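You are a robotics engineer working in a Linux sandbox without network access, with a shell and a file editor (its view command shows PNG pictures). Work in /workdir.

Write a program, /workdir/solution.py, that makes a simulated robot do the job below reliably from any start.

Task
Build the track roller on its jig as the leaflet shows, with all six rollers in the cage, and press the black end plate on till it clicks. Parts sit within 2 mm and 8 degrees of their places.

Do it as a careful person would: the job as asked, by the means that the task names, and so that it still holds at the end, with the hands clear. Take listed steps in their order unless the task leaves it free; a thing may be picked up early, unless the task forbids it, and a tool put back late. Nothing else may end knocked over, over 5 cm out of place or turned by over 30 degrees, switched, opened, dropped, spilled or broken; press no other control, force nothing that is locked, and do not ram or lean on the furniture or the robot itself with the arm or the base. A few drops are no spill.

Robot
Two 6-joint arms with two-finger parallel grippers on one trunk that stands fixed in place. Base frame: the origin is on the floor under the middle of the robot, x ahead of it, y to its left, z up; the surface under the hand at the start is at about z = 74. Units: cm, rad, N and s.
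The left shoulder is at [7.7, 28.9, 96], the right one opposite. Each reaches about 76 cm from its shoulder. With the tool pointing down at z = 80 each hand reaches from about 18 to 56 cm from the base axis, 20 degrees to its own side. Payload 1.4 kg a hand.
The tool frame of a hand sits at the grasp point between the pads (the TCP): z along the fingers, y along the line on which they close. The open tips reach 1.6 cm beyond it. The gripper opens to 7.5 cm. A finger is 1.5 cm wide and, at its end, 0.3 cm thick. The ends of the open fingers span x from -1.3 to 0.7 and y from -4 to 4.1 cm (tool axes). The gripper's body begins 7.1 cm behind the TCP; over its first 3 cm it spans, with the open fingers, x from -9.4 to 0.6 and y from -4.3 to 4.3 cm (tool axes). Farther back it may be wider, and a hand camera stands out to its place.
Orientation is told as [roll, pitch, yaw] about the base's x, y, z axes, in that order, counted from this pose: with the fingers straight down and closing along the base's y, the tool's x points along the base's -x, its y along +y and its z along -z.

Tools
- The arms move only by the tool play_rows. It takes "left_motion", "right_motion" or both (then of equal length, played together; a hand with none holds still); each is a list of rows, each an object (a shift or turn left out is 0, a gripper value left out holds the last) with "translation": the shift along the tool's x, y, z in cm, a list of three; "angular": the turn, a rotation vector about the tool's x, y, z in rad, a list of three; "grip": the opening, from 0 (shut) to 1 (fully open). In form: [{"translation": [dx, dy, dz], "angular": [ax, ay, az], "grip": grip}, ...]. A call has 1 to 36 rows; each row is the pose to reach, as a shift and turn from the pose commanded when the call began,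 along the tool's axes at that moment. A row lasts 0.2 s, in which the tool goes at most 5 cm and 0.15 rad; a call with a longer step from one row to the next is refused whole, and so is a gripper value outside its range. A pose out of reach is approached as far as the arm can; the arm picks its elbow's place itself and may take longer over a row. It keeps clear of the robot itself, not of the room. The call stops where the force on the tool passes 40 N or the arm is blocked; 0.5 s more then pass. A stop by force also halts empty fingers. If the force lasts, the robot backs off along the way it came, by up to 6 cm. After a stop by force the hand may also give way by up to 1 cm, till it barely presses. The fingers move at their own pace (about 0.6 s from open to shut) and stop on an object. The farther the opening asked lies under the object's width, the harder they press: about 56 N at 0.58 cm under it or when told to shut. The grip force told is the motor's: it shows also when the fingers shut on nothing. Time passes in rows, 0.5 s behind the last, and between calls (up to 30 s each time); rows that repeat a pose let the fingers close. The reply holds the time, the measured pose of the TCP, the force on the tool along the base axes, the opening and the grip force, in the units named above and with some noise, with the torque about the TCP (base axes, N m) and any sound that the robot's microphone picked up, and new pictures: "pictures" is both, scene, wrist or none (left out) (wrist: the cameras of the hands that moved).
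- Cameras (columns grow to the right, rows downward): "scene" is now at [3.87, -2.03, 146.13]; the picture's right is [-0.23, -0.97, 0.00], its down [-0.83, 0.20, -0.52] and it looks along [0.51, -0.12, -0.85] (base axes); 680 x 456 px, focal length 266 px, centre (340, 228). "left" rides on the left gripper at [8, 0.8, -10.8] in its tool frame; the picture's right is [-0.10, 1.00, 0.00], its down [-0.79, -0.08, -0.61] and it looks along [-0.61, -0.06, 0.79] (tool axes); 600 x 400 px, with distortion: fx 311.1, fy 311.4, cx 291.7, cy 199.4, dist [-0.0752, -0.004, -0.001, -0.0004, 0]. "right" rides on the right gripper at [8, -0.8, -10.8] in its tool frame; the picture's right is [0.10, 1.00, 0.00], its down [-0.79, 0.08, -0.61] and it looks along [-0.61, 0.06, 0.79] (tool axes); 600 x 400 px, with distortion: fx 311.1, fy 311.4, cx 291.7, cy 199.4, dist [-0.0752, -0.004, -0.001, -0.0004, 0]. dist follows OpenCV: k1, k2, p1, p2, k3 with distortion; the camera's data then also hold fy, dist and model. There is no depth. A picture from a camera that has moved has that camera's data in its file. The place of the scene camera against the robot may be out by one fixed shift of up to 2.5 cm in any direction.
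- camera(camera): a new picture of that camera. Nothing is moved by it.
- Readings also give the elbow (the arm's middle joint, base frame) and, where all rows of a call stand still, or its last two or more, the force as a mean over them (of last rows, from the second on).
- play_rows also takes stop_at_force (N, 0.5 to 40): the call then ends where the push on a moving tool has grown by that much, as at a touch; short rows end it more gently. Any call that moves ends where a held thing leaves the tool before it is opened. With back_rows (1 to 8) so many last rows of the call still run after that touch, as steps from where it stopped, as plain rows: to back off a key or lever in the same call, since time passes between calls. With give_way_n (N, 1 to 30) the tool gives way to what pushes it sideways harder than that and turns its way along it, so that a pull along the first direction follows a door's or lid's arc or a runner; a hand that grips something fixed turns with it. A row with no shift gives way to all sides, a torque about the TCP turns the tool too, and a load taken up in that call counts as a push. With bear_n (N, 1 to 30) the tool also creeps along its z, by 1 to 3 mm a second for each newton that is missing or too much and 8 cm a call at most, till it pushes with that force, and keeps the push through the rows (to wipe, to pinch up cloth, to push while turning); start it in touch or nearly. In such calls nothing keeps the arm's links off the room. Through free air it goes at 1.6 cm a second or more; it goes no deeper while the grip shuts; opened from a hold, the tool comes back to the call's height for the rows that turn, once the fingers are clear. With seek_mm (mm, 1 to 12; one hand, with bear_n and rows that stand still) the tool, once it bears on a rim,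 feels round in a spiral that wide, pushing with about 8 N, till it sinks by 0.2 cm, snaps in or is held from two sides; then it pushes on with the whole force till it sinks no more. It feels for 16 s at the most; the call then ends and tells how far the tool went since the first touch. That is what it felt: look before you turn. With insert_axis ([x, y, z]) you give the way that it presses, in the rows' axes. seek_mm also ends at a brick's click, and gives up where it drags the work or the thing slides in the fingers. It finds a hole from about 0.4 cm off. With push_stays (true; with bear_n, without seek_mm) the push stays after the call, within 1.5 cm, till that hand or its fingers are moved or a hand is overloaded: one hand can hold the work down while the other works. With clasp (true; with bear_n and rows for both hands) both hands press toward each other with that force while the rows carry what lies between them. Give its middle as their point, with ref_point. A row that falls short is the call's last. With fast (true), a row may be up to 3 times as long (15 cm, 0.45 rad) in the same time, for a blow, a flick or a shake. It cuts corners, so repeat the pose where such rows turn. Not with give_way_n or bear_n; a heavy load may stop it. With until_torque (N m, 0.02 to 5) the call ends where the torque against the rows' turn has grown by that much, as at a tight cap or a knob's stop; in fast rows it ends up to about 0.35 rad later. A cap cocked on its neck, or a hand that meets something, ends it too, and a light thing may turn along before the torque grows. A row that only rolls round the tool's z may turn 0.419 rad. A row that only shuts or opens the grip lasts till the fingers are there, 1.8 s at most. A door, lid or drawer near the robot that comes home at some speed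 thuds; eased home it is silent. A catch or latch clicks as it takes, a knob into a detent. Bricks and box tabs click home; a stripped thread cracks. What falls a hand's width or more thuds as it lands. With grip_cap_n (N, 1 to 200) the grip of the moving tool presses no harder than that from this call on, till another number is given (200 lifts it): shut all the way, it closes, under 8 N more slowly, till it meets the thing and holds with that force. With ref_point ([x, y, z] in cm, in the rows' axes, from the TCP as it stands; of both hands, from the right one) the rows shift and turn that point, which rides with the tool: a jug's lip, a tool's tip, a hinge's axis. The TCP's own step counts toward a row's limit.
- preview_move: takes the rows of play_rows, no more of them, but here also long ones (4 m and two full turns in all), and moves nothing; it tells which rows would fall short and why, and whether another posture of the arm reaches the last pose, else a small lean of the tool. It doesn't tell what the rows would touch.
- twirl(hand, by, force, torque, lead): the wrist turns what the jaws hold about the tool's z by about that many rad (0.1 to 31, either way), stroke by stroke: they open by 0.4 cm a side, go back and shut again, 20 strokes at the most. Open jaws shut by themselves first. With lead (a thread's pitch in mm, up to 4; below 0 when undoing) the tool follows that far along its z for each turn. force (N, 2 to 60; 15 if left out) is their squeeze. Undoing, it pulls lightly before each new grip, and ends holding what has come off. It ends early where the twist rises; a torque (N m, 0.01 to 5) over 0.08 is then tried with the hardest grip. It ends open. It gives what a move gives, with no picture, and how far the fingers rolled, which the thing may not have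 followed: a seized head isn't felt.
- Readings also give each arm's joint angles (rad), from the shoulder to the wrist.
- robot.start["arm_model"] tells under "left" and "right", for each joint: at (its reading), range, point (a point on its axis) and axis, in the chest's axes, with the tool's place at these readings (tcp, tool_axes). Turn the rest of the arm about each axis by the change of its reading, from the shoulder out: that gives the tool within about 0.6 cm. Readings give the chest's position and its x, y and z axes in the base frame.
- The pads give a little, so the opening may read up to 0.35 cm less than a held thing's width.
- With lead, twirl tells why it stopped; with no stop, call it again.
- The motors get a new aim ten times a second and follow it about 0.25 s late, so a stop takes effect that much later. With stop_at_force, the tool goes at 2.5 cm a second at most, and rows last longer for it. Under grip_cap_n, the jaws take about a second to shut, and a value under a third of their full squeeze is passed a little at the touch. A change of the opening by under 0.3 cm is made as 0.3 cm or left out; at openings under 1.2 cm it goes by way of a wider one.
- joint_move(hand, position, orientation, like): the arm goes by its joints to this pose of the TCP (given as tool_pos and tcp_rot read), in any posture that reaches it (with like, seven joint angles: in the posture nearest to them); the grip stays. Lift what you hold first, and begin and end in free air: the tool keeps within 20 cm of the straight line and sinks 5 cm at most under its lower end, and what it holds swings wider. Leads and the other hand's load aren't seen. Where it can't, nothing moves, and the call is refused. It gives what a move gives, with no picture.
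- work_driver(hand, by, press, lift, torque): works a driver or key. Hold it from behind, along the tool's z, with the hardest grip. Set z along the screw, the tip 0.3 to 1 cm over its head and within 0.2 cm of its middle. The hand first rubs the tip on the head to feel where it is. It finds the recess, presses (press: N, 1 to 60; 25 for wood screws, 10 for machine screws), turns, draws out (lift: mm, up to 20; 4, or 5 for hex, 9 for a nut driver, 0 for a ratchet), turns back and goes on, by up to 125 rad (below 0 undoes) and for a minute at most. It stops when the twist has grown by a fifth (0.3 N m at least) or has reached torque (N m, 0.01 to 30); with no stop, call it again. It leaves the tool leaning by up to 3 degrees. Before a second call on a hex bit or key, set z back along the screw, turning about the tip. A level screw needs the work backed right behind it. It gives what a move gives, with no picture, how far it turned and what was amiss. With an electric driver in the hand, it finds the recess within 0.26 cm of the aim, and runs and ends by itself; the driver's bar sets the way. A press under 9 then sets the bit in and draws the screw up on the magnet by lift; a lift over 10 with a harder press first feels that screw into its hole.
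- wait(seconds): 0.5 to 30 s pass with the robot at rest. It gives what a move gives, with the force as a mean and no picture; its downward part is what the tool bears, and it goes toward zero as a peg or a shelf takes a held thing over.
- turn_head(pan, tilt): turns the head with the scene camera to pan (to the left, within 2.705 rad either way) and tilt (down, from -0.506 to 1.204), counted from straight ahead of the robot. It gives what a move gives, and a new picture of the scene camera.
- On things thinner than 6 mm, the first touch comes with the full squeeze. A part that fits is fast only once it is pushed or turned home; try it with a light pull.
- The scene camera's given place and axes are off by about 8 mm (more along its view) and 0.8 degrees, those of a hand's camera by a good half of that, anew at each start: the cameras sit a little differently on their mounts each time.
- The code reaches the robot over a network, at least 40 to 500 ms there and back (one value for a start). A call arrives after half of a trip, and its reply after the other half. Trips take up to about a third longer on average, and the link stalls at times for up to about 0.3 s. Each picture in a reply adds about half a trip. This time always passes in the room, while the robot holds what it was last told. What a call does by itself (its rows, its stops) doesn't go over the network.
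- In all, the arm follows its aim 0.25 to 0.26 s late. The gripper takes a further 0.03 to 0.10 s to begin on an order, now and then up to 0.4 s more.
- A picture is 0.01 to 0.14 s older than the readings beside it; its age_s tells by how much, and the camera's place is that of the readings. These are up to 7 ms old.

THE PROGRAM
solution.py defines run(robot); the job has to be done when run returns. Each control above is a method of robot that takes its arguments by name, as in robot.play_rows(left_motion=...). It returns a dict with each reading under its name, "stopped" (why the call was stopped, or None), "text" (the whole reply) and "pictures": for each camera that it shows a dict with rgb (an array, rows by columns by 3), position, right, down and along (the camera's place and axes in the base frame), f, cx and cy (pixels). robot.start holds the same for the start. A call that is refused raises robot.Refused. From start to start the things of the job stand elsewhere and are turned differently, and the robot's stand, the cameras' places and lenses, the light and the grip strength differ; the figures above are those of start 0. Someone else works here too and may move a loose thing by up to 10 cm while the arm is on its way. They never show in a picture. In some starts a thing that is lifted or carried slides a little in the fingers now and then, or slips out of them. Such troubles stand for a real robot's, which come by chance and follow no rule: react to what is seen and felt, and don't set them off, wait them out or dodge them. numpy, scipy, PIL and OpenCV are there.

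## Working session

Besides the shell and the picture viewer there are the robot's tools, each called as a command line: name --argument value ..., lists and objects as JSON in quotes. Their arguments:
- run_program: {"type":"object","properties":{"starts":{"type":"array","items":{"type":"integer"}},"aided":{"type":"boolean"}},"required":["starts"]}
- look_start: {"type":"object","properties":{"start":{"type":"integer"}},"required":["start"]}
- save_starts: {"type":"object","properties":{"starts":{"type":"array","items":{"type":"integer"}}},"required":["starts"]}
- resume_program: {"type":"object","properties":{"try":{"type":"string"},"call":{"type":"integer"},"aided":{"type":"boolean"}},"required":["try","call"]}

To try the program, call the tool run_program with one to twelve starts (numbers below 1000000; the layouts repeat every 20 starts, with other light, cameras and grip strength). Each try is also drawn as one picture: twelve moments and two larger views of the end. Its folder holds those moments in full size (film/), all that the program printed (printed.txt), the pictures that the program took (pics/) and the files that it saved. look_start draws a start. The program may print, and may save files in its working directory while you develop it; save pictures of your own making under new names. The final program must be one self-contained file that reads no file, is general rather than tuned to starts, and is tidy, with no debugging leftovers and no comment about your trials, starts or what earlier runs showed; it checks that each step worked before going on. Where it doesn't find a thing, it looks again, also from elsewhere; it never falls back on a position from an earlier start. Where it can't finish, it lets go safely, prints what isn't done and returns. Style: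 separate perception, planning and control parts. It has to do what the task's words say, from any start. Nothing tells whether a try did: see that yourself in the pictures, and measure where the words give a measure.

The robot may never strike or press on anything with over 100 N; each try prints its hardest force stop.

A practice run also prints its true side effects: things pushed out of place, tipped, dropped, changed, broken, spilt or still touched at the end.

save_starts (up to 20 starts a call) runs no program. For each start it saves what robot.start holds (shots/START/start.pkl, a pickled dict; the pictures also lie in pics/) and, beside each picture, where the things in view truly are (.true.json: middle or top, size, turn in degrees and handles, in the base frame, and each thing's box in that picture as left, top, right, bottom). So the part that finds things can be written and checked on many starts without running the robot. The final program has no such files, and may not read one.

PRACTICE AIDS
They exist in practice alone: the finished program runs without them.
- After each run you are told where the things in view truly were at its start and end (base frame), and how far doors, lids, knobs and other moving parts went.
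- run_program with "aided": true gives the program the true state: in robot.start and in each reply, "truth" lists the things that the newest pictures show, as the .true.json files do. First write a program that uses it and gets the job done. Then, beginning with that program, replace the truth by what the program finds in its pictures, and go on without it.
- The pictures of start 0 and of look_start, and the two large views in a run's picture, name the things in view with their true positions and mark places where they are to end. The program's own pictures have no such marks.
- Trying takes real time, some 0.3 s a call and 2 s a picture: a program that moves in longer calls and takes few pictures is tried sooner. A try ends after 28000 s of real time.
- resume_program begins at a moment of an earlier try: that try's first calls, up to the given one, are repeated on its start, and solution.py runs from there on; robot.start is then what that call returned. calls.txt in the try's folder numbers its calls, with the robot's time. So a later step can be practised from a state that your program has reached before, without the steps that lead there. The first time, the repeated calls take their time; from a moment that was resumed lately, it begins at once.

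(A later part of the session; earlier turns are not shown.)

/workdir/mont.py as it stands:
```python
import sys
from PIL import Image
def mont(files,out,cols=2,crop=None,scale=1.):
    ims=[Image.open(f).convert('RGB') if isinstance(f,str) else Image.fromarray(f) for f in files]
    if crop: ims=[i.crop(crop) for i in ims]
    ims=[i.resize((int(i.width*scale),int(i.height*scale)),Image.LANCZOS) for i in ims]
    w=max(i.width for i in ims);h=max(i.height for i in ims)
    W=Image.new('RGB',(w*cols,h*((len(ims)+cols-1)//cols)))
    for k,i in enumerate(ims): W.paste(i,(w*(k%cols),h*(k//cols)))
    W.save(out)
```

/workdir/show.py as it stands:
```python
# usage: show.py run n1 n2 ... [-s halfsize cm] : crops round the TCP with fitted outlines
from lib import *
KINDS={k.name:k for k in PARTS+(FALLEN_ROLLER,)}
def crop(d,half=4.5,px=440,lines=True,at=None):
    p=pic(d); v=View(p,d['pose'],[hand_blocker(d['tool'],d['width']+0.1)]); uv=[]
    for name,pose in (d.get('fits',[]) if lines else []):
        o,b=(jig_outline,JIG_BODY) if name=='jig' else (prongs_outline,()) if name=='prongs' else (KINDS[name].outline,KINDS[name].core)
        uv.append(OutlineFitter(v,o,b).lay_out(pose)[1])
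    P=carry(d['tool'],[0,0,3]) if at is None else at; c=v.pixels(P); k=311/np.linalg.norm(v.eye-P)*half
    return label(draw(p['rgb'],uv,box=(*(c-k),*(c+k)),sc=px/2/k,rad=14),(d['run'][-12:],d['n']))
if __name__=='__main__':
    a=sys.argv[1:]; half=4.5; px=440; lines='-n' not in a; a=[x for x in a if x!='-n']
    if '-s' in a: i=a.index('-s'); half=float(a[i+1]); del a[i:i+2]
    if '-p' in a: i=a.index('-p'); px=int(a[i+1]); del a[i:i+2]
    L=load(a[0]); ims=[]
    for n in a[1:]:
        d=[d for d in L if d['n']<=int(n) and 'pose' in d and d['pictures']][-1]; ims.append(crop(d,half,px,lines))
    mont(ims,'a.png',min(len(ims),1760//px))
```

View /workdir/a.png

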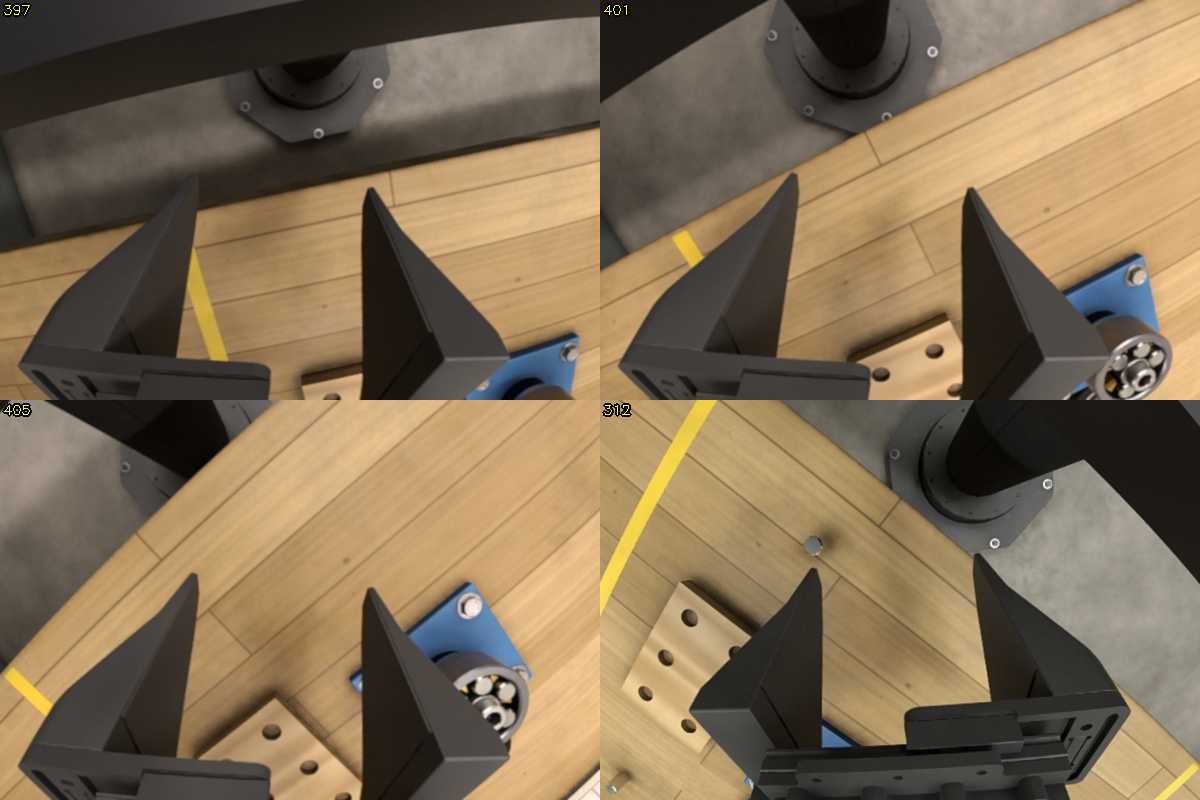

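```bash
cd /workdir && wc -l src/*.py dev.py lib.py show.py && cat src/a_geometry.py src/b_view.py
```

```text
  187 src/a_geometry.py
  264 src/b_view.py
  157 src/c_jig.py
  111 src/d_parts.py
  230 src/e1_survey.py
   66 src/e2_close.py
  220 src/f_plan.py
  159 src/g_arm.py
  313 src/h_job.py
   32 dev.py
   43 lib.py
   18 show.py
 1800 total
"""Builds the track roller on its jig: race, cage, tyre, six rollers, end plate.

Lengths are in cm and angles in rad. Poses are 4 x 4 matrices. The room's frame is
the base frame, tied to the jig, so that both arms and all cameras agree on it.
"""
from dataclasses import dataclass
from functools import cached_property

import cv2
import numpy as np
from scipy import ndimage
from scipy.optimize import least_squares
from scipy.spatial.transform import Rotation

# ======================================================================================
# Geometry
# ======================================================================================

X, Y, Z = np.eye(3)
TABLE = 74.0
FINGERS_DOWN = np.diag([-1.0, 1.0, -1.0, 1.0])


def shift(offset):
    """The pose(s) that shift by offset."""
    offset = np.asarray(offset, float)
    pose = np.zeros(offset.shape[:-1] + (4, 4)) + np.eye(4)
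    pose[..., :3, 3] = offset
    return pose


def turn(axis, angle):
    """The pose(s) that turn about coordinate axis 0, 1 or 2."""
    angle = np.asarray(angle, float)
    pose = np.zeros(angle.shape + (4, 4)) + np.eye(4)
    i, j = (axis + 1) % 3, (axis + 2) % 3
    pose[..., i, i] = pose[..., j, j] = np.cos(angle)
    pose[..., j, i] = np.sin(angle)
    pose[..., i, j] = -np.sin(angle)
    return pose


def nudge(step):
    """The pose made of a shift, step[:3], and a rotation vector, step[3:]."""
    pose = shift(step[:3])
    pose[:3, :3] = cv2.Rodrigues(np.array(step[3:], float))[0]
    return pose


def step_between(start, end):
    """The step for which start @ nudge(step) is end."""
    change = invert(start) @ end
    return np.r_[change[:3, 3], Rotation.from_matrix(change[:3, :3]).as_rotvec()]


def invert(pose):
    return np.linalg.inv(pose)


def carry(pose, points):
    """Points, given in the frame of pose, in the frame that pose is given in."""
    return np.asarray(points, float) @ pose[:3, :3].T + pose[:3, 3]


def place_of(pose):
    return pose[..., :3, 3]


def heading_of(pose):
    return float(np.arctan2(pose[1, 0], pose[0, 0]))


def lean_of(pose):
    """The angle between the z axis of pose and the vertical."""
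    return float(np.arccos(np.clip(pose[2, 2], -1, 1)))


def upright(point, yaw=0.0):
    return shift(point) @ turn(2, yaw)


def hand_pose(point, yaw, tilt):
    """The tool at point, fingers down, then tilted away from its camera and turned."""
    return shift(point) @ turn(2, yaw) @ turn(1, -np.asarray(tilt)) @ FINGERS_DOWN


def spoke(angle):
    """Level unit vector(s) at the given angle(s)."""
    angle = np.asarray(angle, float)
    return np.stack([np.cos(angle), np.sin(angle), np.zeros_like(angle)], -1)


def unit(vectors):
    return vectors / (np.linalg.norm(vectors, axis=-1, keepdims=True) + 1e-12)


def wrap(angle, period=2 * np.pi):
    return (angle + period / 2) % period - period / 2


def apart(a, b):
    """The level distance between points."""
    return np.linalg.norm(np.asarray(a)[..., :2] - np.asarray(b)[..., :2], axis=-1)


def beyond_box(points, half):
    """How far points lie outside a level rectangle about the origin; below zero inside."""
    over = np.abs(np.asarray(points)[..., :2]) - half
    return np.linalg.norm(np.maximum(over, 0), axis=-1) + np.minimum(over.max(-1), 0)


class Kinematics:
    """One arm's chain. Its six angles count from the arm standing straight up."""

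    AXES = (2, 1, 1, 1, 0, 2)
    REPORTED = [0, 1, 3, 4, 5, 6]
    LEAST_BEND = 0.47

    def __init__(self, start, side):
        model = start["arm_model"][side]
        chest = np.array(start["chest position"], float)
        points = np.array(model["point"])[self.REPORTED] + chest
        axes = unit(np.array(model["axis"])[self.REPORTED])
        tool = shift(chest + model["tcp"])
        tool[:3, :3] = Rotation.from_matrix(np.array(model["tool_axes"]).T).as_matrix()
        wrist = points[4] + axes[4] * ((points[5] - points[4]) @ axes[4])
        self.base = np.r_[points[0, :2], points[1, 2]]
        self.shoulder = float(apart(points[1], points[0]))
        self.upper = np.linalg.norm(points[2] - points[1])
        self.fore = np.linalg.norm(points[3] - points[2])
        self.link = np.linalg.norm(wrist - points[3])
        self.wrist = carry(invert(tool), wrist)
        angles = self.angles(tool)
        frames = self.frames(angles)
        sense = np.array([np.sign(frames[j][:3, a] @ axes[j]) for j, a in enumerate(self.AXES)])
        room = (np.array(model["range"]) - np.array(model["at"])[:, None])[self.REPORTED]
        self.limits = np.sort(angles[:, None] + sense[:, None] * room, axis=1)
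        self.limits[2, 0] = max(self.limits[2, 0], self.LEAST_BEND)

    def frames(self, angles):
        """The poses of the six joints and of the tool."""
        angles = np.asarray(angles, float)
        offsets = (self.base, self.shoulder * X, self.upper * Z, self.fore * Z,
                   self.link * Z, 0 * Z)
        pose, frames = np.eye(4), []
        for joint, (offset, axis) in enumerate(zip(offsets, self.AXES)):
            pose = pose @ shift(offset) @ turn(axis, angles[..., joint])
            frames.append(pose)
        return frames + [pose @ shift(-self.wrist)]

    def tool(self, angles):
        return self.frames(angles)[-1]

    def angles(self, tool):
        """The joint angles for the tool's pose(s); out of reach, the elbow is straight."""
        wrist = place_of(tool) + tool[..., :3, :3] @ self.wrist - self.base
        swing = np.arctan2(wrist[..., 1], wrist[..., 0])
        local = turn(2, -swing) @ tool
        pitch = np.arctan2(local[..., 0, 2], local[..., 2, 2]) % (2 * np.pi)
        out = np.hypot(wrist[..., 0], wrist[..., 1]) - self.shoulder - self.link * np.sin(pitch)
        up = wrist[..., 2] - self.link * np.cos(pitch)
        cosine = (out**2 + up**2 - self.upper**2 - self.fore**2) / (2 * self.upper * self.fore)
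        bend = np.arccos(np.clip(cosine, -1, 1))
        lift = np.arctan2(out, up) - np.arctan2(self.fore * np.sin(bend),
                                                self.upper + self.fore * np.cos(bend))
        sway = -np.arcsin(np.clip(local[..., 1, 2], -1, 1))
        roll = np.arctan2(local[..., 1, 0], local[..., 1, 1])
        return np.stack([swing, lift, bend, pitch - lift - bend, sway, roll], -1)

    def slack(self, angles):
        """How far the angles keep from the nearest joint limit; below zero beyond it."""
        return np.minimum(angles - self.limits[:, 0], self.limits[:, 1] - angles).min(-1)

    def weight_torques(self, angles):
        """Roughly what gravity asks of each joint, in N m."""
        frames = self.frames(angles)
        at = [place_of(frame) for frame in frames]
        hand = place_of(frames[6] @ shift([-3.5, 0, -9]))
        masses = ((1, 1.4, (at[1] + at[2]) / 2), (2, 0.9, 0.4 * at[2] + 0.6 * at[3]),
                  (3, 0.4, at[4]), (4, 0.4, at[5]), (5, 0.7, hand))
        torques = np.zeros(np.shape(angles))
        for joint, axis in enumerate(self.AXES):
            for last, mass, centre in masses:
                if last >= joint:
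                    moment = np.cross(centre - at[joint], -0.0981 * mass * Z)
                    torques[..., joint] += (moment * frames[joint][..., :3, axis]).sum(-1)
        return torques

# ======================================================================================
# Perception: pictures
# ======================================================================================


def stated_pose(picture):
    """The camera's pose as the robot states it."""
    pose = shift(picture["position"])
    axes = np.c_[picture["right"], picture["down"], picture["along"]]
    pose[:3, :3] = Rotation.from_matrix(axes).as_matrix()
    return pose


class View:
    """A picture and its camera, with the colours measured against the bench's wood.

    light: brightness, 1 on wood. cool: blue beyond the wood's share, 0 on wood in any
    shade, above 0 on steel, paper and the jig, below 0 on brass and tape. hue: the like,
    but regardless of brightness. The blockers tell what stands in the camera's way.
    """

    def __init__(self, picture, pose, blockers=()):
        self.pose, self.blockers = pose, list(blockers)
        self.focal = np.array([picture["f"], picture.get("fy", picture["f"])], float)
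        self.centre = np.array([picture["cx"], picture["cy"]], float) - 0.5
        self.lens = np.array(picture.get("dist", np.zeros(5)), float)
        rgb = np.asarray(picture["rgb"], np.float32)
        self.size = np.array(rgb.shape[1::-1])
        red, green, blue = rgb[::3, ::3].reshape(-1, 3).T
        wood = (red > 45) & (blue < 0.8 * red) & (blue > 0.3 * red) & (green > 1.12 * blue)
        if wood.sum() < 50:
            wood = red >= 0
        share = float(np.median(blue[wood] / (red[wood] + 1)))
        level = float(np.median(red[wood])) + 1
        self.light = rgb.sum(-1) / (float(np.median((red + green + blue)[wood])) + 1)
        self.cool = (rgb[..., 2] - share * rgb[..., 0]) / level
        self.hue = np.log((rgb[..., 2] + 12 * share) / (share * (rgb[..., 0] + 12)))

    @property
    def eye(self):
        return self.pose[:3, 3]

    @cached_property
    def steel(self):
        return ramp(self.hue, 0.15, 0.35) * ramp(-self.hue, -1.0, -0.85)

    @cached_property
    def brass(self):
        return ramp(-self.hue, 0.1, 0.3)

    @cached_property
    def foreign(self):
        """Neither wood nor yellow tape."""
        return ramp(self.hue, 0.18, 0.35)

    @cached_property
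    def shade(self):
        return -np.log(np.clip(self.light, 0.1, 1.3))

    def pixels(self, points):
        local = (np.asarray(points, float) - self.eye) @ self.pose[:3, :3]
        x, y = (local[..., i] / np.maximum(local[..., 2], 1e-3) for i in (0, 1))
        k1, k2, p1, p2, k3 = self.lens
        r2 = np.minimum(x * x + y * y, 2.5)
        gain = 1 + r2 * (k1 + r2 * (k2 + r2 * k3))
        bent = (x * gain + 2 * p1 * x * y + p2 * (r2 + 2 * x * x),
                y * gain + 2 * p2 * x * y + p1 * (r2 + 2 * y * y))
        return np.stack(bent, -1) * self.focal + self.centre

    def shows(self, pixels, border=3):
        return np.all((pixels >= border) & (pixels <= self.size - 1 - border), axis=-1)

    @staticmethod
    def sample(channel, pixels, smooth=cv2.INTER_LINEAR):
        spots = np.clip(pixels, -1e3, 1e4).astype(np.float32).reshape(-1, 2)
        count = len(spots)
        spots = np.resize(spots, (count // 1024 + 1, 1024, 2))
        values = cv2.remap(channel, spots, None, smooth, borderMode=cv2.BORDER_REPLICATE)
        return values.ravel()[:count].reshape(pixels.shape[:-1])


class Grid:
    """A square of cells on the bench."""

    def __init__(self, middle, reach, cell):
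        self.cell = cell
        steps = np.arange(-round(reach / cell), round(reach / cell) + 1) * cell
        self.corner = np.asarray(middle, float)[:2] + steps[0]
        self.xy = np.stack(np.meshgrid(steps, steps, indexing="ij"), -1) + np.asarray(middle)[:2]

    def points(self, z):
        return np.dstack([self.xy, np.full(self.xy.shape[:2], z)])

    def lookup(self, values, points):
        index = np.rint((np.asarray(points)[..., :2] - self.corner) / self.cell).astype(int)
        index = np.clip(index, 0, len(values) - 1)
        return values[index[..., 0], index[..., 1]]

    def mean_over(self, values, shape, reach):
        """For each cell, the mean of values over shape(x, y), laid around that cell."""
        offsets = Grid((0, 0), reach, self.cell).xy
        kernel = shape(offsets[..., 0], offsets[..., 1]).astype(np.float32)
        return cv2.filter2D(values.astype(np.float32), -1, kernel / kernel.sum())


def ramp(values, low, high):
    """0 up to low, 1 from high on."""
    return np.clip((values - low) / (high - low), 0, 1)


# ======================================================================================
# Perception: fitting outlines
# ======================================================================================

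# An outline has a row for each point of an edge, in the thing's own frame: the point,
# the way along the edge, a way across it, the channel that shows it, and whether that
# channel rises (1) or falls (-1) across it, or may do either (0).
LIGHT, COOL, HUE = range(3)
FAINTEST = np.array([0.03, 0.015, 0.04])


def edge_rows(points, along, across, channel, sense):
    columns = np.broadcast_arrays(points, along, across)
    return np.c_[np.hstack(columns), np.tile([channel, sense], (len(columns[0]), 1))]


def line_edge(start, end, across, channel, sense, count):
    points = np.linspace(start, end, 2 * count + 1)[1::2]
    return edge_rows(points, unit(np.subtract(end, start)), np.array(across, float), channel, sense)


def ring_edge(eye, radius, z, side, channel, sense, count=48, middle=(0, 0, 0)):
    """A level circle: its "near" or "far" side as seen from eye, or "all" of it."""
    out = spoke((np.arange(count) + 0.5) * 2 * np.pi / count)
    points = middle + radius * out + z * Z
    near = ((eye - points) * out).sum(1) > 0
    rows = edge_rows(points, np.cross(Z, out), out, channel, sense)
    return rows[{"near": near, "far": ~near, "all": near | True}[side]]


def wall_edges(eye, radius, low, high, channel, sense, count=6):
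    """The two sides of an upright cylinder as seen from eye."""
    half = np.arccos(min(radius / max(np.hypot(*eye[:2]), 1e-6), 1))
    outs = spoke(np.arctan2(eye[1], eye[0]) + np.array([-half, half]))
    return np.vstack([line_edge(radius * out + low * Z, radius * out + high * Z, out,
                                channel, sense, count) for out in outs])


def tubes(pose, shape):
    """Tells of points whether they lie in tubes (inner and outer radius, foot, top)."""
    to_local = invert(pose)

    def contains(points):
        local = carry(to_local, points)
        radius, z = np.hypot(local[..., 0], local[..., 1]), local[..., 2]
        return np.any([(radius >= inner) & (radius < outer) & (z > foot) & (z < top)
                       for inner, outer, foot, top in shape], axis=0)
    return contains


def in_sight(view, points, blockers):
    """Which points the camera sees past the blockers (tests like that of tubes)."""
    clear = view.shows(view.pixels(points))
    steps = np.r_[np.arange(0.2, 3, 0.1), np.arange(3, 22, 0.3)]
    to_eye = view.eye - points
    lengths = np.minimum(steps, np.linalg.norm(to_eye, axis=-1)[..., None] - 3)
    rays = points[..., None, :] + unit(to_eye)[..., None, :] * lengths[..., None]
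    for contains in blockers:
        clear &= ~contains(rays).any(-1)
    return clear


@dataclass
class Fit:
    pose: np.ndarray
    support: float = 0.0
    seen: float = 0.0
    doubt: np.ndarray = None


class OutlineFitter:
    """Finds the pose at which a thing's outline lies on the edges of a view."""

    def __init__(self, view, outline, body=(), blockers=()):
        self.view, self.outline, self.body = view, outline, body
        self.blockers = view.blockers + list(blockers)
        self.channels = (view.light, view.cool, view.hue)

    def lay_out(self, pose):
        """The rows in sight, their pixels, the way across them there, and their share."""
        rows = self.outline(carry(invert(pose), self.view.eye))
        blockers = self.blockers + ([tubes(pose, self.body)] if self.body else [])
        clear = in_sight(self.view, carry(pose, rows[:, :3]), blockers)
        rows = rows[clear]
        pixels, along, across = (self.view.pixels(carry(pose, rows[:, :3] + 0.01 * way))
                                 for way in (0, rows[:, 3:6], rows[:, 6:9]))
        normals = unit(along - pixels)[:, ::-1] * [1, -1]
        normals *= np.sign(((across - pixels) * normals).sum(1))[:, None]
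        return rows, pixels, normals, clear.mean()

    def values(self, rows, pixels, smooth=cv2.INTER_LINEAR):
        """Each row's channel at its pixels, in units of the faintest edge."""
        values = np.zeros(pixels.shape[:-1], np.float32)
        for index, channel in enumerate(self.channels):
            mine = rows[:, 9] == index
            if mine.any():
                values[mine] = View.sample(channel, pixels[mine], smooth) / FAINTEST[index]
        return values

    def search(self, pose, reach, heights):
        """The best shift of pose: within reach along its x and y, by heights along its z."""
        rows, pixels, normals, _ = self.lay_out(pose)
        if len(rows) < 6:
            return pose
        cell = max(1.5 * np.linalg.norm(place_of(pose) - self.view.eye) / self.view.focal[0],
                   reach / 22)
        offsets = Grid((0, 0), reach, cell).points(0).reshape(-1, 3)
        offsets = offsets[np.linalg.norm(offsets, axis=1) <= reach]
        offsets = np.vstack([offsets + height * Z for height in heights])
        spots = self.view.pixels(carry(pose, rows[:, None, :3] + offsets))
        across = 2.0 * normals[:, None]
        rise = self.values(rows, spots + across) - self.values(rows, spots - across)
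        rise = np.where(rows[:, 10:] == 0, np.abs(rise) - 1.5, rise * rows[:, 10:])
        return pose @ shift(offsets[np.argmax(np.tanh(rise / 6).sum(0))])

    def find_edges(self, rows, pixels, normals, window):
        """How far across each row the edge lies, in pixels, and how clear it is (0 to 1)."""
        steps = np.arange(-2 * window - 5, 2 * window + 5.1) / 2
        spots = pixels[:, None] + normals[:, None] * steps[:, None]
        slope = 2 * ndimage.gaussian_filter1d(self.values(rows, spots, cv2.INTER_CUBIC), 1.4, order=1)
        slope = np.where(rows[:, 10:] == 0, np.abs(slope), slope * rows[:, 10:])
        before, here, after = slope[:, 3:-5], slope[:, 4:-4], slope[:, 5:-3]
        peaks = np.where((here >= before) & (here > after), np.maximum(here, 0), 0)
        best = np.argmax(peaks * np.exp(-0.5 * (steps[4:-4] / window) ** 2), axis=1)
        before, here, after, peak = (a[np.arange(len(rows)), best] for a in (before, here, after, peaks))
        offset = steps[4:-4][best] + 0.25 * (before - after) / np.minimum(before - 2 * here + after, -1e-6)
        return np.where(peak > 0, offset, 0), ramp(peak, 0.4, 1.4)

    def refine(self, pose, guess, spread, windows):
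        """Pulls pose onto the edges; spread says how far each freedom may leave guess."""
        firmness = np.diag(1 / np.square(spread))
        for window in windows:
            rows, pixels, normals, seen = self.lay_out(pose)
            if len(rows) < 6:
                return Fit(guess)
            offsets, clarity = self.find_edges(rows, pixels, normals, window)
            points = rows[:, :3]
            pull = np.stack([((self.view.pixels(carry(pose, points + 1e-3 * way)) - pixels)
                              * normals).sum(1) / 1e-3 for way in (X, Y, Z)], 1)
            pull = np.c_[pull, np.cross(points, pull)]
            step = np.zeros(6)
            for scale in (1.0, 0.5, 0.3, 0.25):
                weights = clarity / (1 + ((offsets - pull @ step) / (scale * window)) ** 2) ** 2
                weights = weights / (0.35 * window) ** 2
                doubt = np.linalg.inv(pull.T @ (pull * weights[:, None]) + firmness)
                step = doubt @ (pull.T @ (weights * offsets) - firmness @ step_between(guess, pose))
            pose = pose @ nudge(step)
        support = np.mean(clarity * (np.abs(offsets - pull @ step) < 0.9))
        return Fit(pose, float(support), float(seen), doubt)

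    def fit(self, guess, spread, reach=0.0, heights=(0.0,), windows=(4, 3, 2, 2)):
        start = self.search(guess, reach, heights) if reach else guess
        return self.refine(start, guess, spread, windows)
```

```bash
cd /workdir && cat src/c_jig.py src/d_parts.py
```

```text
# ======================================================================================
# Perception: the jig
# ======================================================================================

PLATE_TOP = TABLE + 0.8
PLATE_HALF = (4.55, 5.15)
WASHER = np.array([3.5, 4.1, 0.0])


def spot_jig(view, middle, reach):
    """The jig's rough pose (at the table's level), or None: a blue plate with a dark
    boss, on bare wood."""
    grid = Grid(middle, reach, 0.3)
    pixels = view.pixels(grid.points(PLATE_TOP))
    hue, light = view.sample(view.hue, pixels), view.sample(view.light, pixels)
    seen = view.shows(pixels)
    blue = ramp(hue, 0.7, 0.95) * seen
    wood = ramp(-np.abs(hue), -0.45, -0.25) * ramp(light, 0.2, 0.4) * seen
    boss = grid.mean_over(ramp(hue, 0.9, 1.3) + wood, lambda x, y: np.hypot(x, y) < 1.7, 2)
    best = (0.2, None)
    for yaw in np.radians(np.arange(-90, 90, 5)):
        def beyond(x, y):
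            along, across = x * np.cos(yaw) + y * np.sin(yaw), y * np.cos(yaw) - x * np.sin(yaw)
            return np.maximum(np.abs(along) - PLATE_HALF[0], np.abs(across) - PLATE_HALF[1])
        inside = grid.mean_over(
            blue, lambda x, y: ramp(-beyond(x, y), -0.3, 0.3) * (np.hypot(x, y) > 3.3), 9)
        around = grid.mean_over(
            wood - blue, lambda x, y: ramp(-np.abs(beyond(x, y) - 0.8), -1.0, -0.4), 9)
        score = inside * np.maximum(around, 0) * (1 - boss)
        cell = np.unravel_index(np.argmax(score), score.shape)
        if score[cell] > best[0]:
            best = (score[cell], upright(np.r_[grid.xy[cell], TABLE], yaw))
    return best[1]


JIG_BODY = ((0, 2.1, 0.8, 1.9), (0, 0.45, 1.9, 3.8))


def jig_outline(eye):
    edges = [ring_edge(eye, 2.176, 0.8, "near", COOL, 1, 60),
             ring_edge(eye, 2.176, 1.92, "far", COOL, 1, 60)]
    for out, along, (depth, half) in ((X, Y, PLATE_HALF), (Y, X, PLATE_HALF[::-1])):
        for way in (out, -out):
            middle = way * (depth + 0.063 * (eye @ way > depth)) + 0.8 * Z
            ends = 0.94 * half * along
            edges.append(line_edge(middle - ends, middle + ends, way, COOL, -1, 26))
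    for washer in WASHER * [(1, 1, 0), (1, -1, 0), (-1, 1, 0), (-1, -1, 0)]:
        edges += [ring_edge(eye, 0.85, 0.8, "near", HUE, 1, 16, washer),
                  ring_edge(eye, 0.85, 0.97, "far", HUE, 1, 16, washer)]
    return np.vstack(edges)


# ======================================================================================
# Perception: the hand
# ======================================================================================

TIP = 1.6
TIP_FRONT, TIP_BACK = 0.6, -0.5
FULL_OPENING = 7.5


def finger_back(z):
    """The x of a finger's slanted edge."""
    return np.interp(z, [-4.7, -3.8, -2.7, TIP], [-9.4, -6.45, -4.95, TIP_BACK])


def finger_thickness(z):
    return np.interp(z, [-6.0, -2.0, TIP], [2.6, 1.0, 0.3])


def hand_blocker(tool, width, margin=0.15):
    """Tells of points whether they lie in the hand."""
    to_local = invert(tool)

    def contains(points):
        x, y, z = np.moveaxis(carry(to_local, points), -1, 0)
        depth = np.abs(y) - width / 2
        finger = ((z < TIP + margin) & (x > finger_back(z) - 1.5 * margin) & (depth > -margin)
                  & (depth < finger_thickness(z) + margin))
        return (x < TIP_FRONT + margin) & (finger | (z < -5.2) & (np.abs(y) < 7))
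    return contains


def fingers_outline(eye):
    edges = []
    for out in (Y, -Y):
        front, back = (x * X + out * FULL_OPENING / 2 + TIP * Z for x in (TIP_FRONT, TIP_BACK))
        corner = front + 0.3 * out
        edges += [line_edge(front, back, -out, LIGHT, 1, 8),
                  line_edge(back, back + [-2.3, 0, -2.23] + 0.075 * out, -out, LIGHT, 1, 8),
                  line_edge(front + 0.07 * out, corner - 0.07 * out, X, LIGHT, 1, 5),
                  line_edge(corner, corner + 0.27 * out - 1.5 * Z, out, LIGHT, 1, 10)]
    return np.vstack(edges)


def find_fingers(pictures, mount):
    """The camera's true pose on the tool, from pictures of the open fingers, or None."""
    blend = dict(pictures[0], rgb=np.mean([picture["rgb"] for picture in pictures], axis=0))
    fit = OutlineFitter(View(blend, mount), fingers_outline).fit(
        np.eye(4), [0.5, 0.5, 0.5, 0.005, 0.005, 0.005], 1.6, np.arange(-1.2, 1.3, 0.3),
        (4, 3, 2, 2, 2))
    return invert(fit.pose) @ mount if fit.support > 0.7 else None


class ArmModel:
    """Where a tool truly is at given motor angles, as learned from sights of the jig.

    The errors are, in order: joint offsets (6), joint sag under gravity (6), a shift of
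    the arm's base (3), and a turn of the camera on its mount about the fingertips (3).
    """

    USUAL = np.r_[np.zeros(9), 0.009, 0.006, np.zeros(7)]
    SPREAD = np.r_[0.02, 0.015, 0.02, 0.045, 0.035, 0.045, 1e-4, 0.001, 0.002, 0.005, 0.007, 1e-4,
                   1.8, 1.5, 0.5, 0.005, 0.005, 0.005]
    PLAY = np.diag(np.square([0.07, 0.07, 0.04, 0.004, 0.004, 0.004]))

    def __init__(self, kin, mount):
        self.kin, self.bare_mount = kin, mount
        self.errors = self.USUAL.copy()
        self.sights = []

    def mount(self, errors=None):
        swivel = (self.errors if errors is None else errors)[15:]
        return shift(TIP * Z) @ nudge(np.r_[0, 0, 0, swivel]) @ shift(-TIP * Z) @ self.bare_mount

    def bend(self, angles, errors, torques=None):
        torques = self.kin.weight_torques(angles) if torques is None else torques
        return errors[:6] + errors[6:12] * torques

    def tool(self, angles):
        return shift(self.errors[12:15]) @ self.kin.tool(angles + self.bend(angles, self.errors))

    def camera(self, angles):
        return self.tool(angles) @ self.mount()

    def angles(self, tool):
        """The motor angles that truly put the tool at the given pose(s)."""
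        true = self.kin.angles(shift(-self.errors[12:15]) @ tool)
        return true - self.bend(true - self.errors[:6], self.errors)

    def learn(self, angles, jig, fit):
        """Takes in that the camera, posed by this model, saw the jig as fit says."""
        weight = np.linalg.cholesky(np.linalg.inv(fit.doubt + self.PLAY)).T
        self.sights.append((angles, invert(self.camera(angles)) @ fit.pose, weight))
        angles, seen, weights = (np.array(column) for column in zip(*self.sights))
        torques = self.kin.weight_torques(angles)

        def misfit(scaled):
            errors = self.USUAL + scaled * self.SPREAD
            tools = self.kin.tool(angles + self.bend(angles, errors, torques))
            off = invert(jig) @ shift(errors[12:15]) @ tools @ self.mount(errors) @ seen
            steps = np.c_[place_of(off), Rotation.from_matrix(off[:, :3, :3]).as_rotvec()]
            return np.r_[np.einsum("nij,nj->ni", weights, steps).ravel(), scaled]
        best = least_squares(misfit, (self.errors - self.USUAL) / self.SPREAD, loss="soft_l1",
                             f_scale=2.5)
        self.errors = self.USUAL + best.x * self.SPREAD

# ======================================================================================
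# Perception: the parts
# ======================================================================================

# A part's frame lies in the middle of its underside, with z along its axis. The cage's
# x points at a pocket.


def either_way(make_edge):
    """An edge whose background is unknown: it may show in brightness or in hue."""
    return np.vstack([make_edge(LIGHT, 0), make_edge(COOL, 0)])


def race_outline(eye):
    return np.vstack([either_way(lambda *look: ring_edge(eye, 2.57, 0.48, "all", *look, 60)),
                      ring_edge(eye, 0.49, 3.65, "all", LIGHT, 1, 20)])


def cage_outline(eye):
    edges = [ring_edge(eye, 1.1, 0.3, "near", COOL, -1, 36), ring_edge(eye, 1.1, 0, "far", COOL, -1, 36),
             ring_edge(eye, 2.24, 0, "near", COOL, 1), ring_edge(eye, 2.24, 0.28, "far", COOL, 1)]
    return np.vstack(edges + [prongs_outline(eye)])


def prongs_outline(eye):
    edges = []
    for prong in turn(2, (np.arange(6) + 0.5) * np.pi / 3):
        waist = carry(prong, [(2.15, 0.38, 1.45), (2.15, -0.38, 1.45), (1.25, 0, 1.45)])
        top = carry(prong, [(2.1, 0.25, 1.8), (2.1, -0.25, 1.8), (1.42, 0, 1.8)])
        for k in range(3):
            out = np.cross(Z, top[k] - top[k - 1])
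            edges += [line_edge(top[k - 1], top[k], out, LIGHT, 0, 2),
                      line_edge(waist[k] - 1.1 * Z, waist[k], np.cross(Z, eye - waist[k]), LIGHT, 0, 3)]
            if k != 1:
                edges.append(line_edge(waist[k - 1], waist[k], out, LIGHT, 0, 2))
    return np.vstack(edges)


def tyre_outline(eye):
    return np.vstack([either_way(lambda *look: ring_edge(eye, 2.89, 2.32, "all", *look, 60)),
                      either_way(lambda *look: ring_edge(eye, 2.34, 2.29, "all", *look, 48))])


def end_plate_outline(eye):
    return np.vstack([ring_edge(eye, 1.5, 0.8, "all", LIGHT, 1), ring_edge(eye, 1.7, 0.8, "all", LIGHT, -1),
                      ring_edge(eye, 2.58, 0.78, "far", LIGHT, 0), ring_edge(eye, 2.58, 0.02, "near", LIGHT, 0)])


def roller_outline(eye):
    return either_way(lambda *look: ring_edge(eye, 0.57, 1.95, "all", *look, 24))


@dataclass(frozen=True)
class Kind:
    """A kind of part: its shape, how it is held, and how high it sits on the jig.

    grip_height: of the fingertips over its underside. facets: in how many equal steps
    round it the fingers may take hold (0 for anywhere). entry: the height at which its
    underside may first meet the work on the jig.
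    """

    name: str
    outline: object
    body: tuple
    grip_width: float
    grip_height: float
    opening: float
    facets: int = 0
    entry: float = 0.0
    seat: float = 0.0

    @property
    def radius(self):
        return max(tube[1] for tube in self.body)

    @property
    def height(self):
        return max(tube[3] for tube in self.body)

    @property
    def core(self):
        """The body, a little shrunk, so that it doesn't hide its own edges."""
        return tuple((inner + 0.1 * (inner > 0), outer - 0.1, foot + 0.08, top - 0.08)
                     for inner, outer, foot, top in self.body)


RACE = Kind("inner race", race_outline, ((0, 2.6, 0, 0.5), (0, 1.0, 0, 2.9), (0, 0.8, 0, 3.7)),
            2.0, 1.3, 4.4, entry=3.9, seat=2.0)
CAGE = Kind("cage", cage_outline, ((1.1, 2.25, 0, 0.3), (2.25, 2.25, 0, 1.8)),
            4.3, 0.65, 6.0, facets=6, entry=5.7, seat=2.5)
TYRE = Kind("tyre", tyre_outline, ((2.33, 2.95, 0, 2.35),), 5.9, 0.9, 7.5, entry=4.5, seat=2.5)
ROLLER = Kind("roller", roller_outline, ((0, 0.6, 0, 2.0),), 1.2, 1.2, 2.7, entry=5.7, seat=2.8)
FALLEN_ROLLER = Kind("fallen roller", None, ((0, 1.1, 0, 1.2),), 1.2, 0.2, 2.7, facets=2)
END_PLATE = Kind("end plate", end_plate_outline, ((0.85, 2.6, 0, 0.8),),
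                 5.2, 0.15, 6.9, entry=5.7, seat=4.9)
PARTS = (RACE, CAGE, TYRE, ROLLER, END_PLATE)
PITCH_RADIUS = 1.66


@dataclass(eq=False)
class Thing:
    """A part on the bench or on the jig. A fallen roller's x lies along its axis."""

    kind: Kind
    pose: np.ndarray
    score: float = 1.0

    @property
    def foot(self):
        return place_of(self.pose)
```

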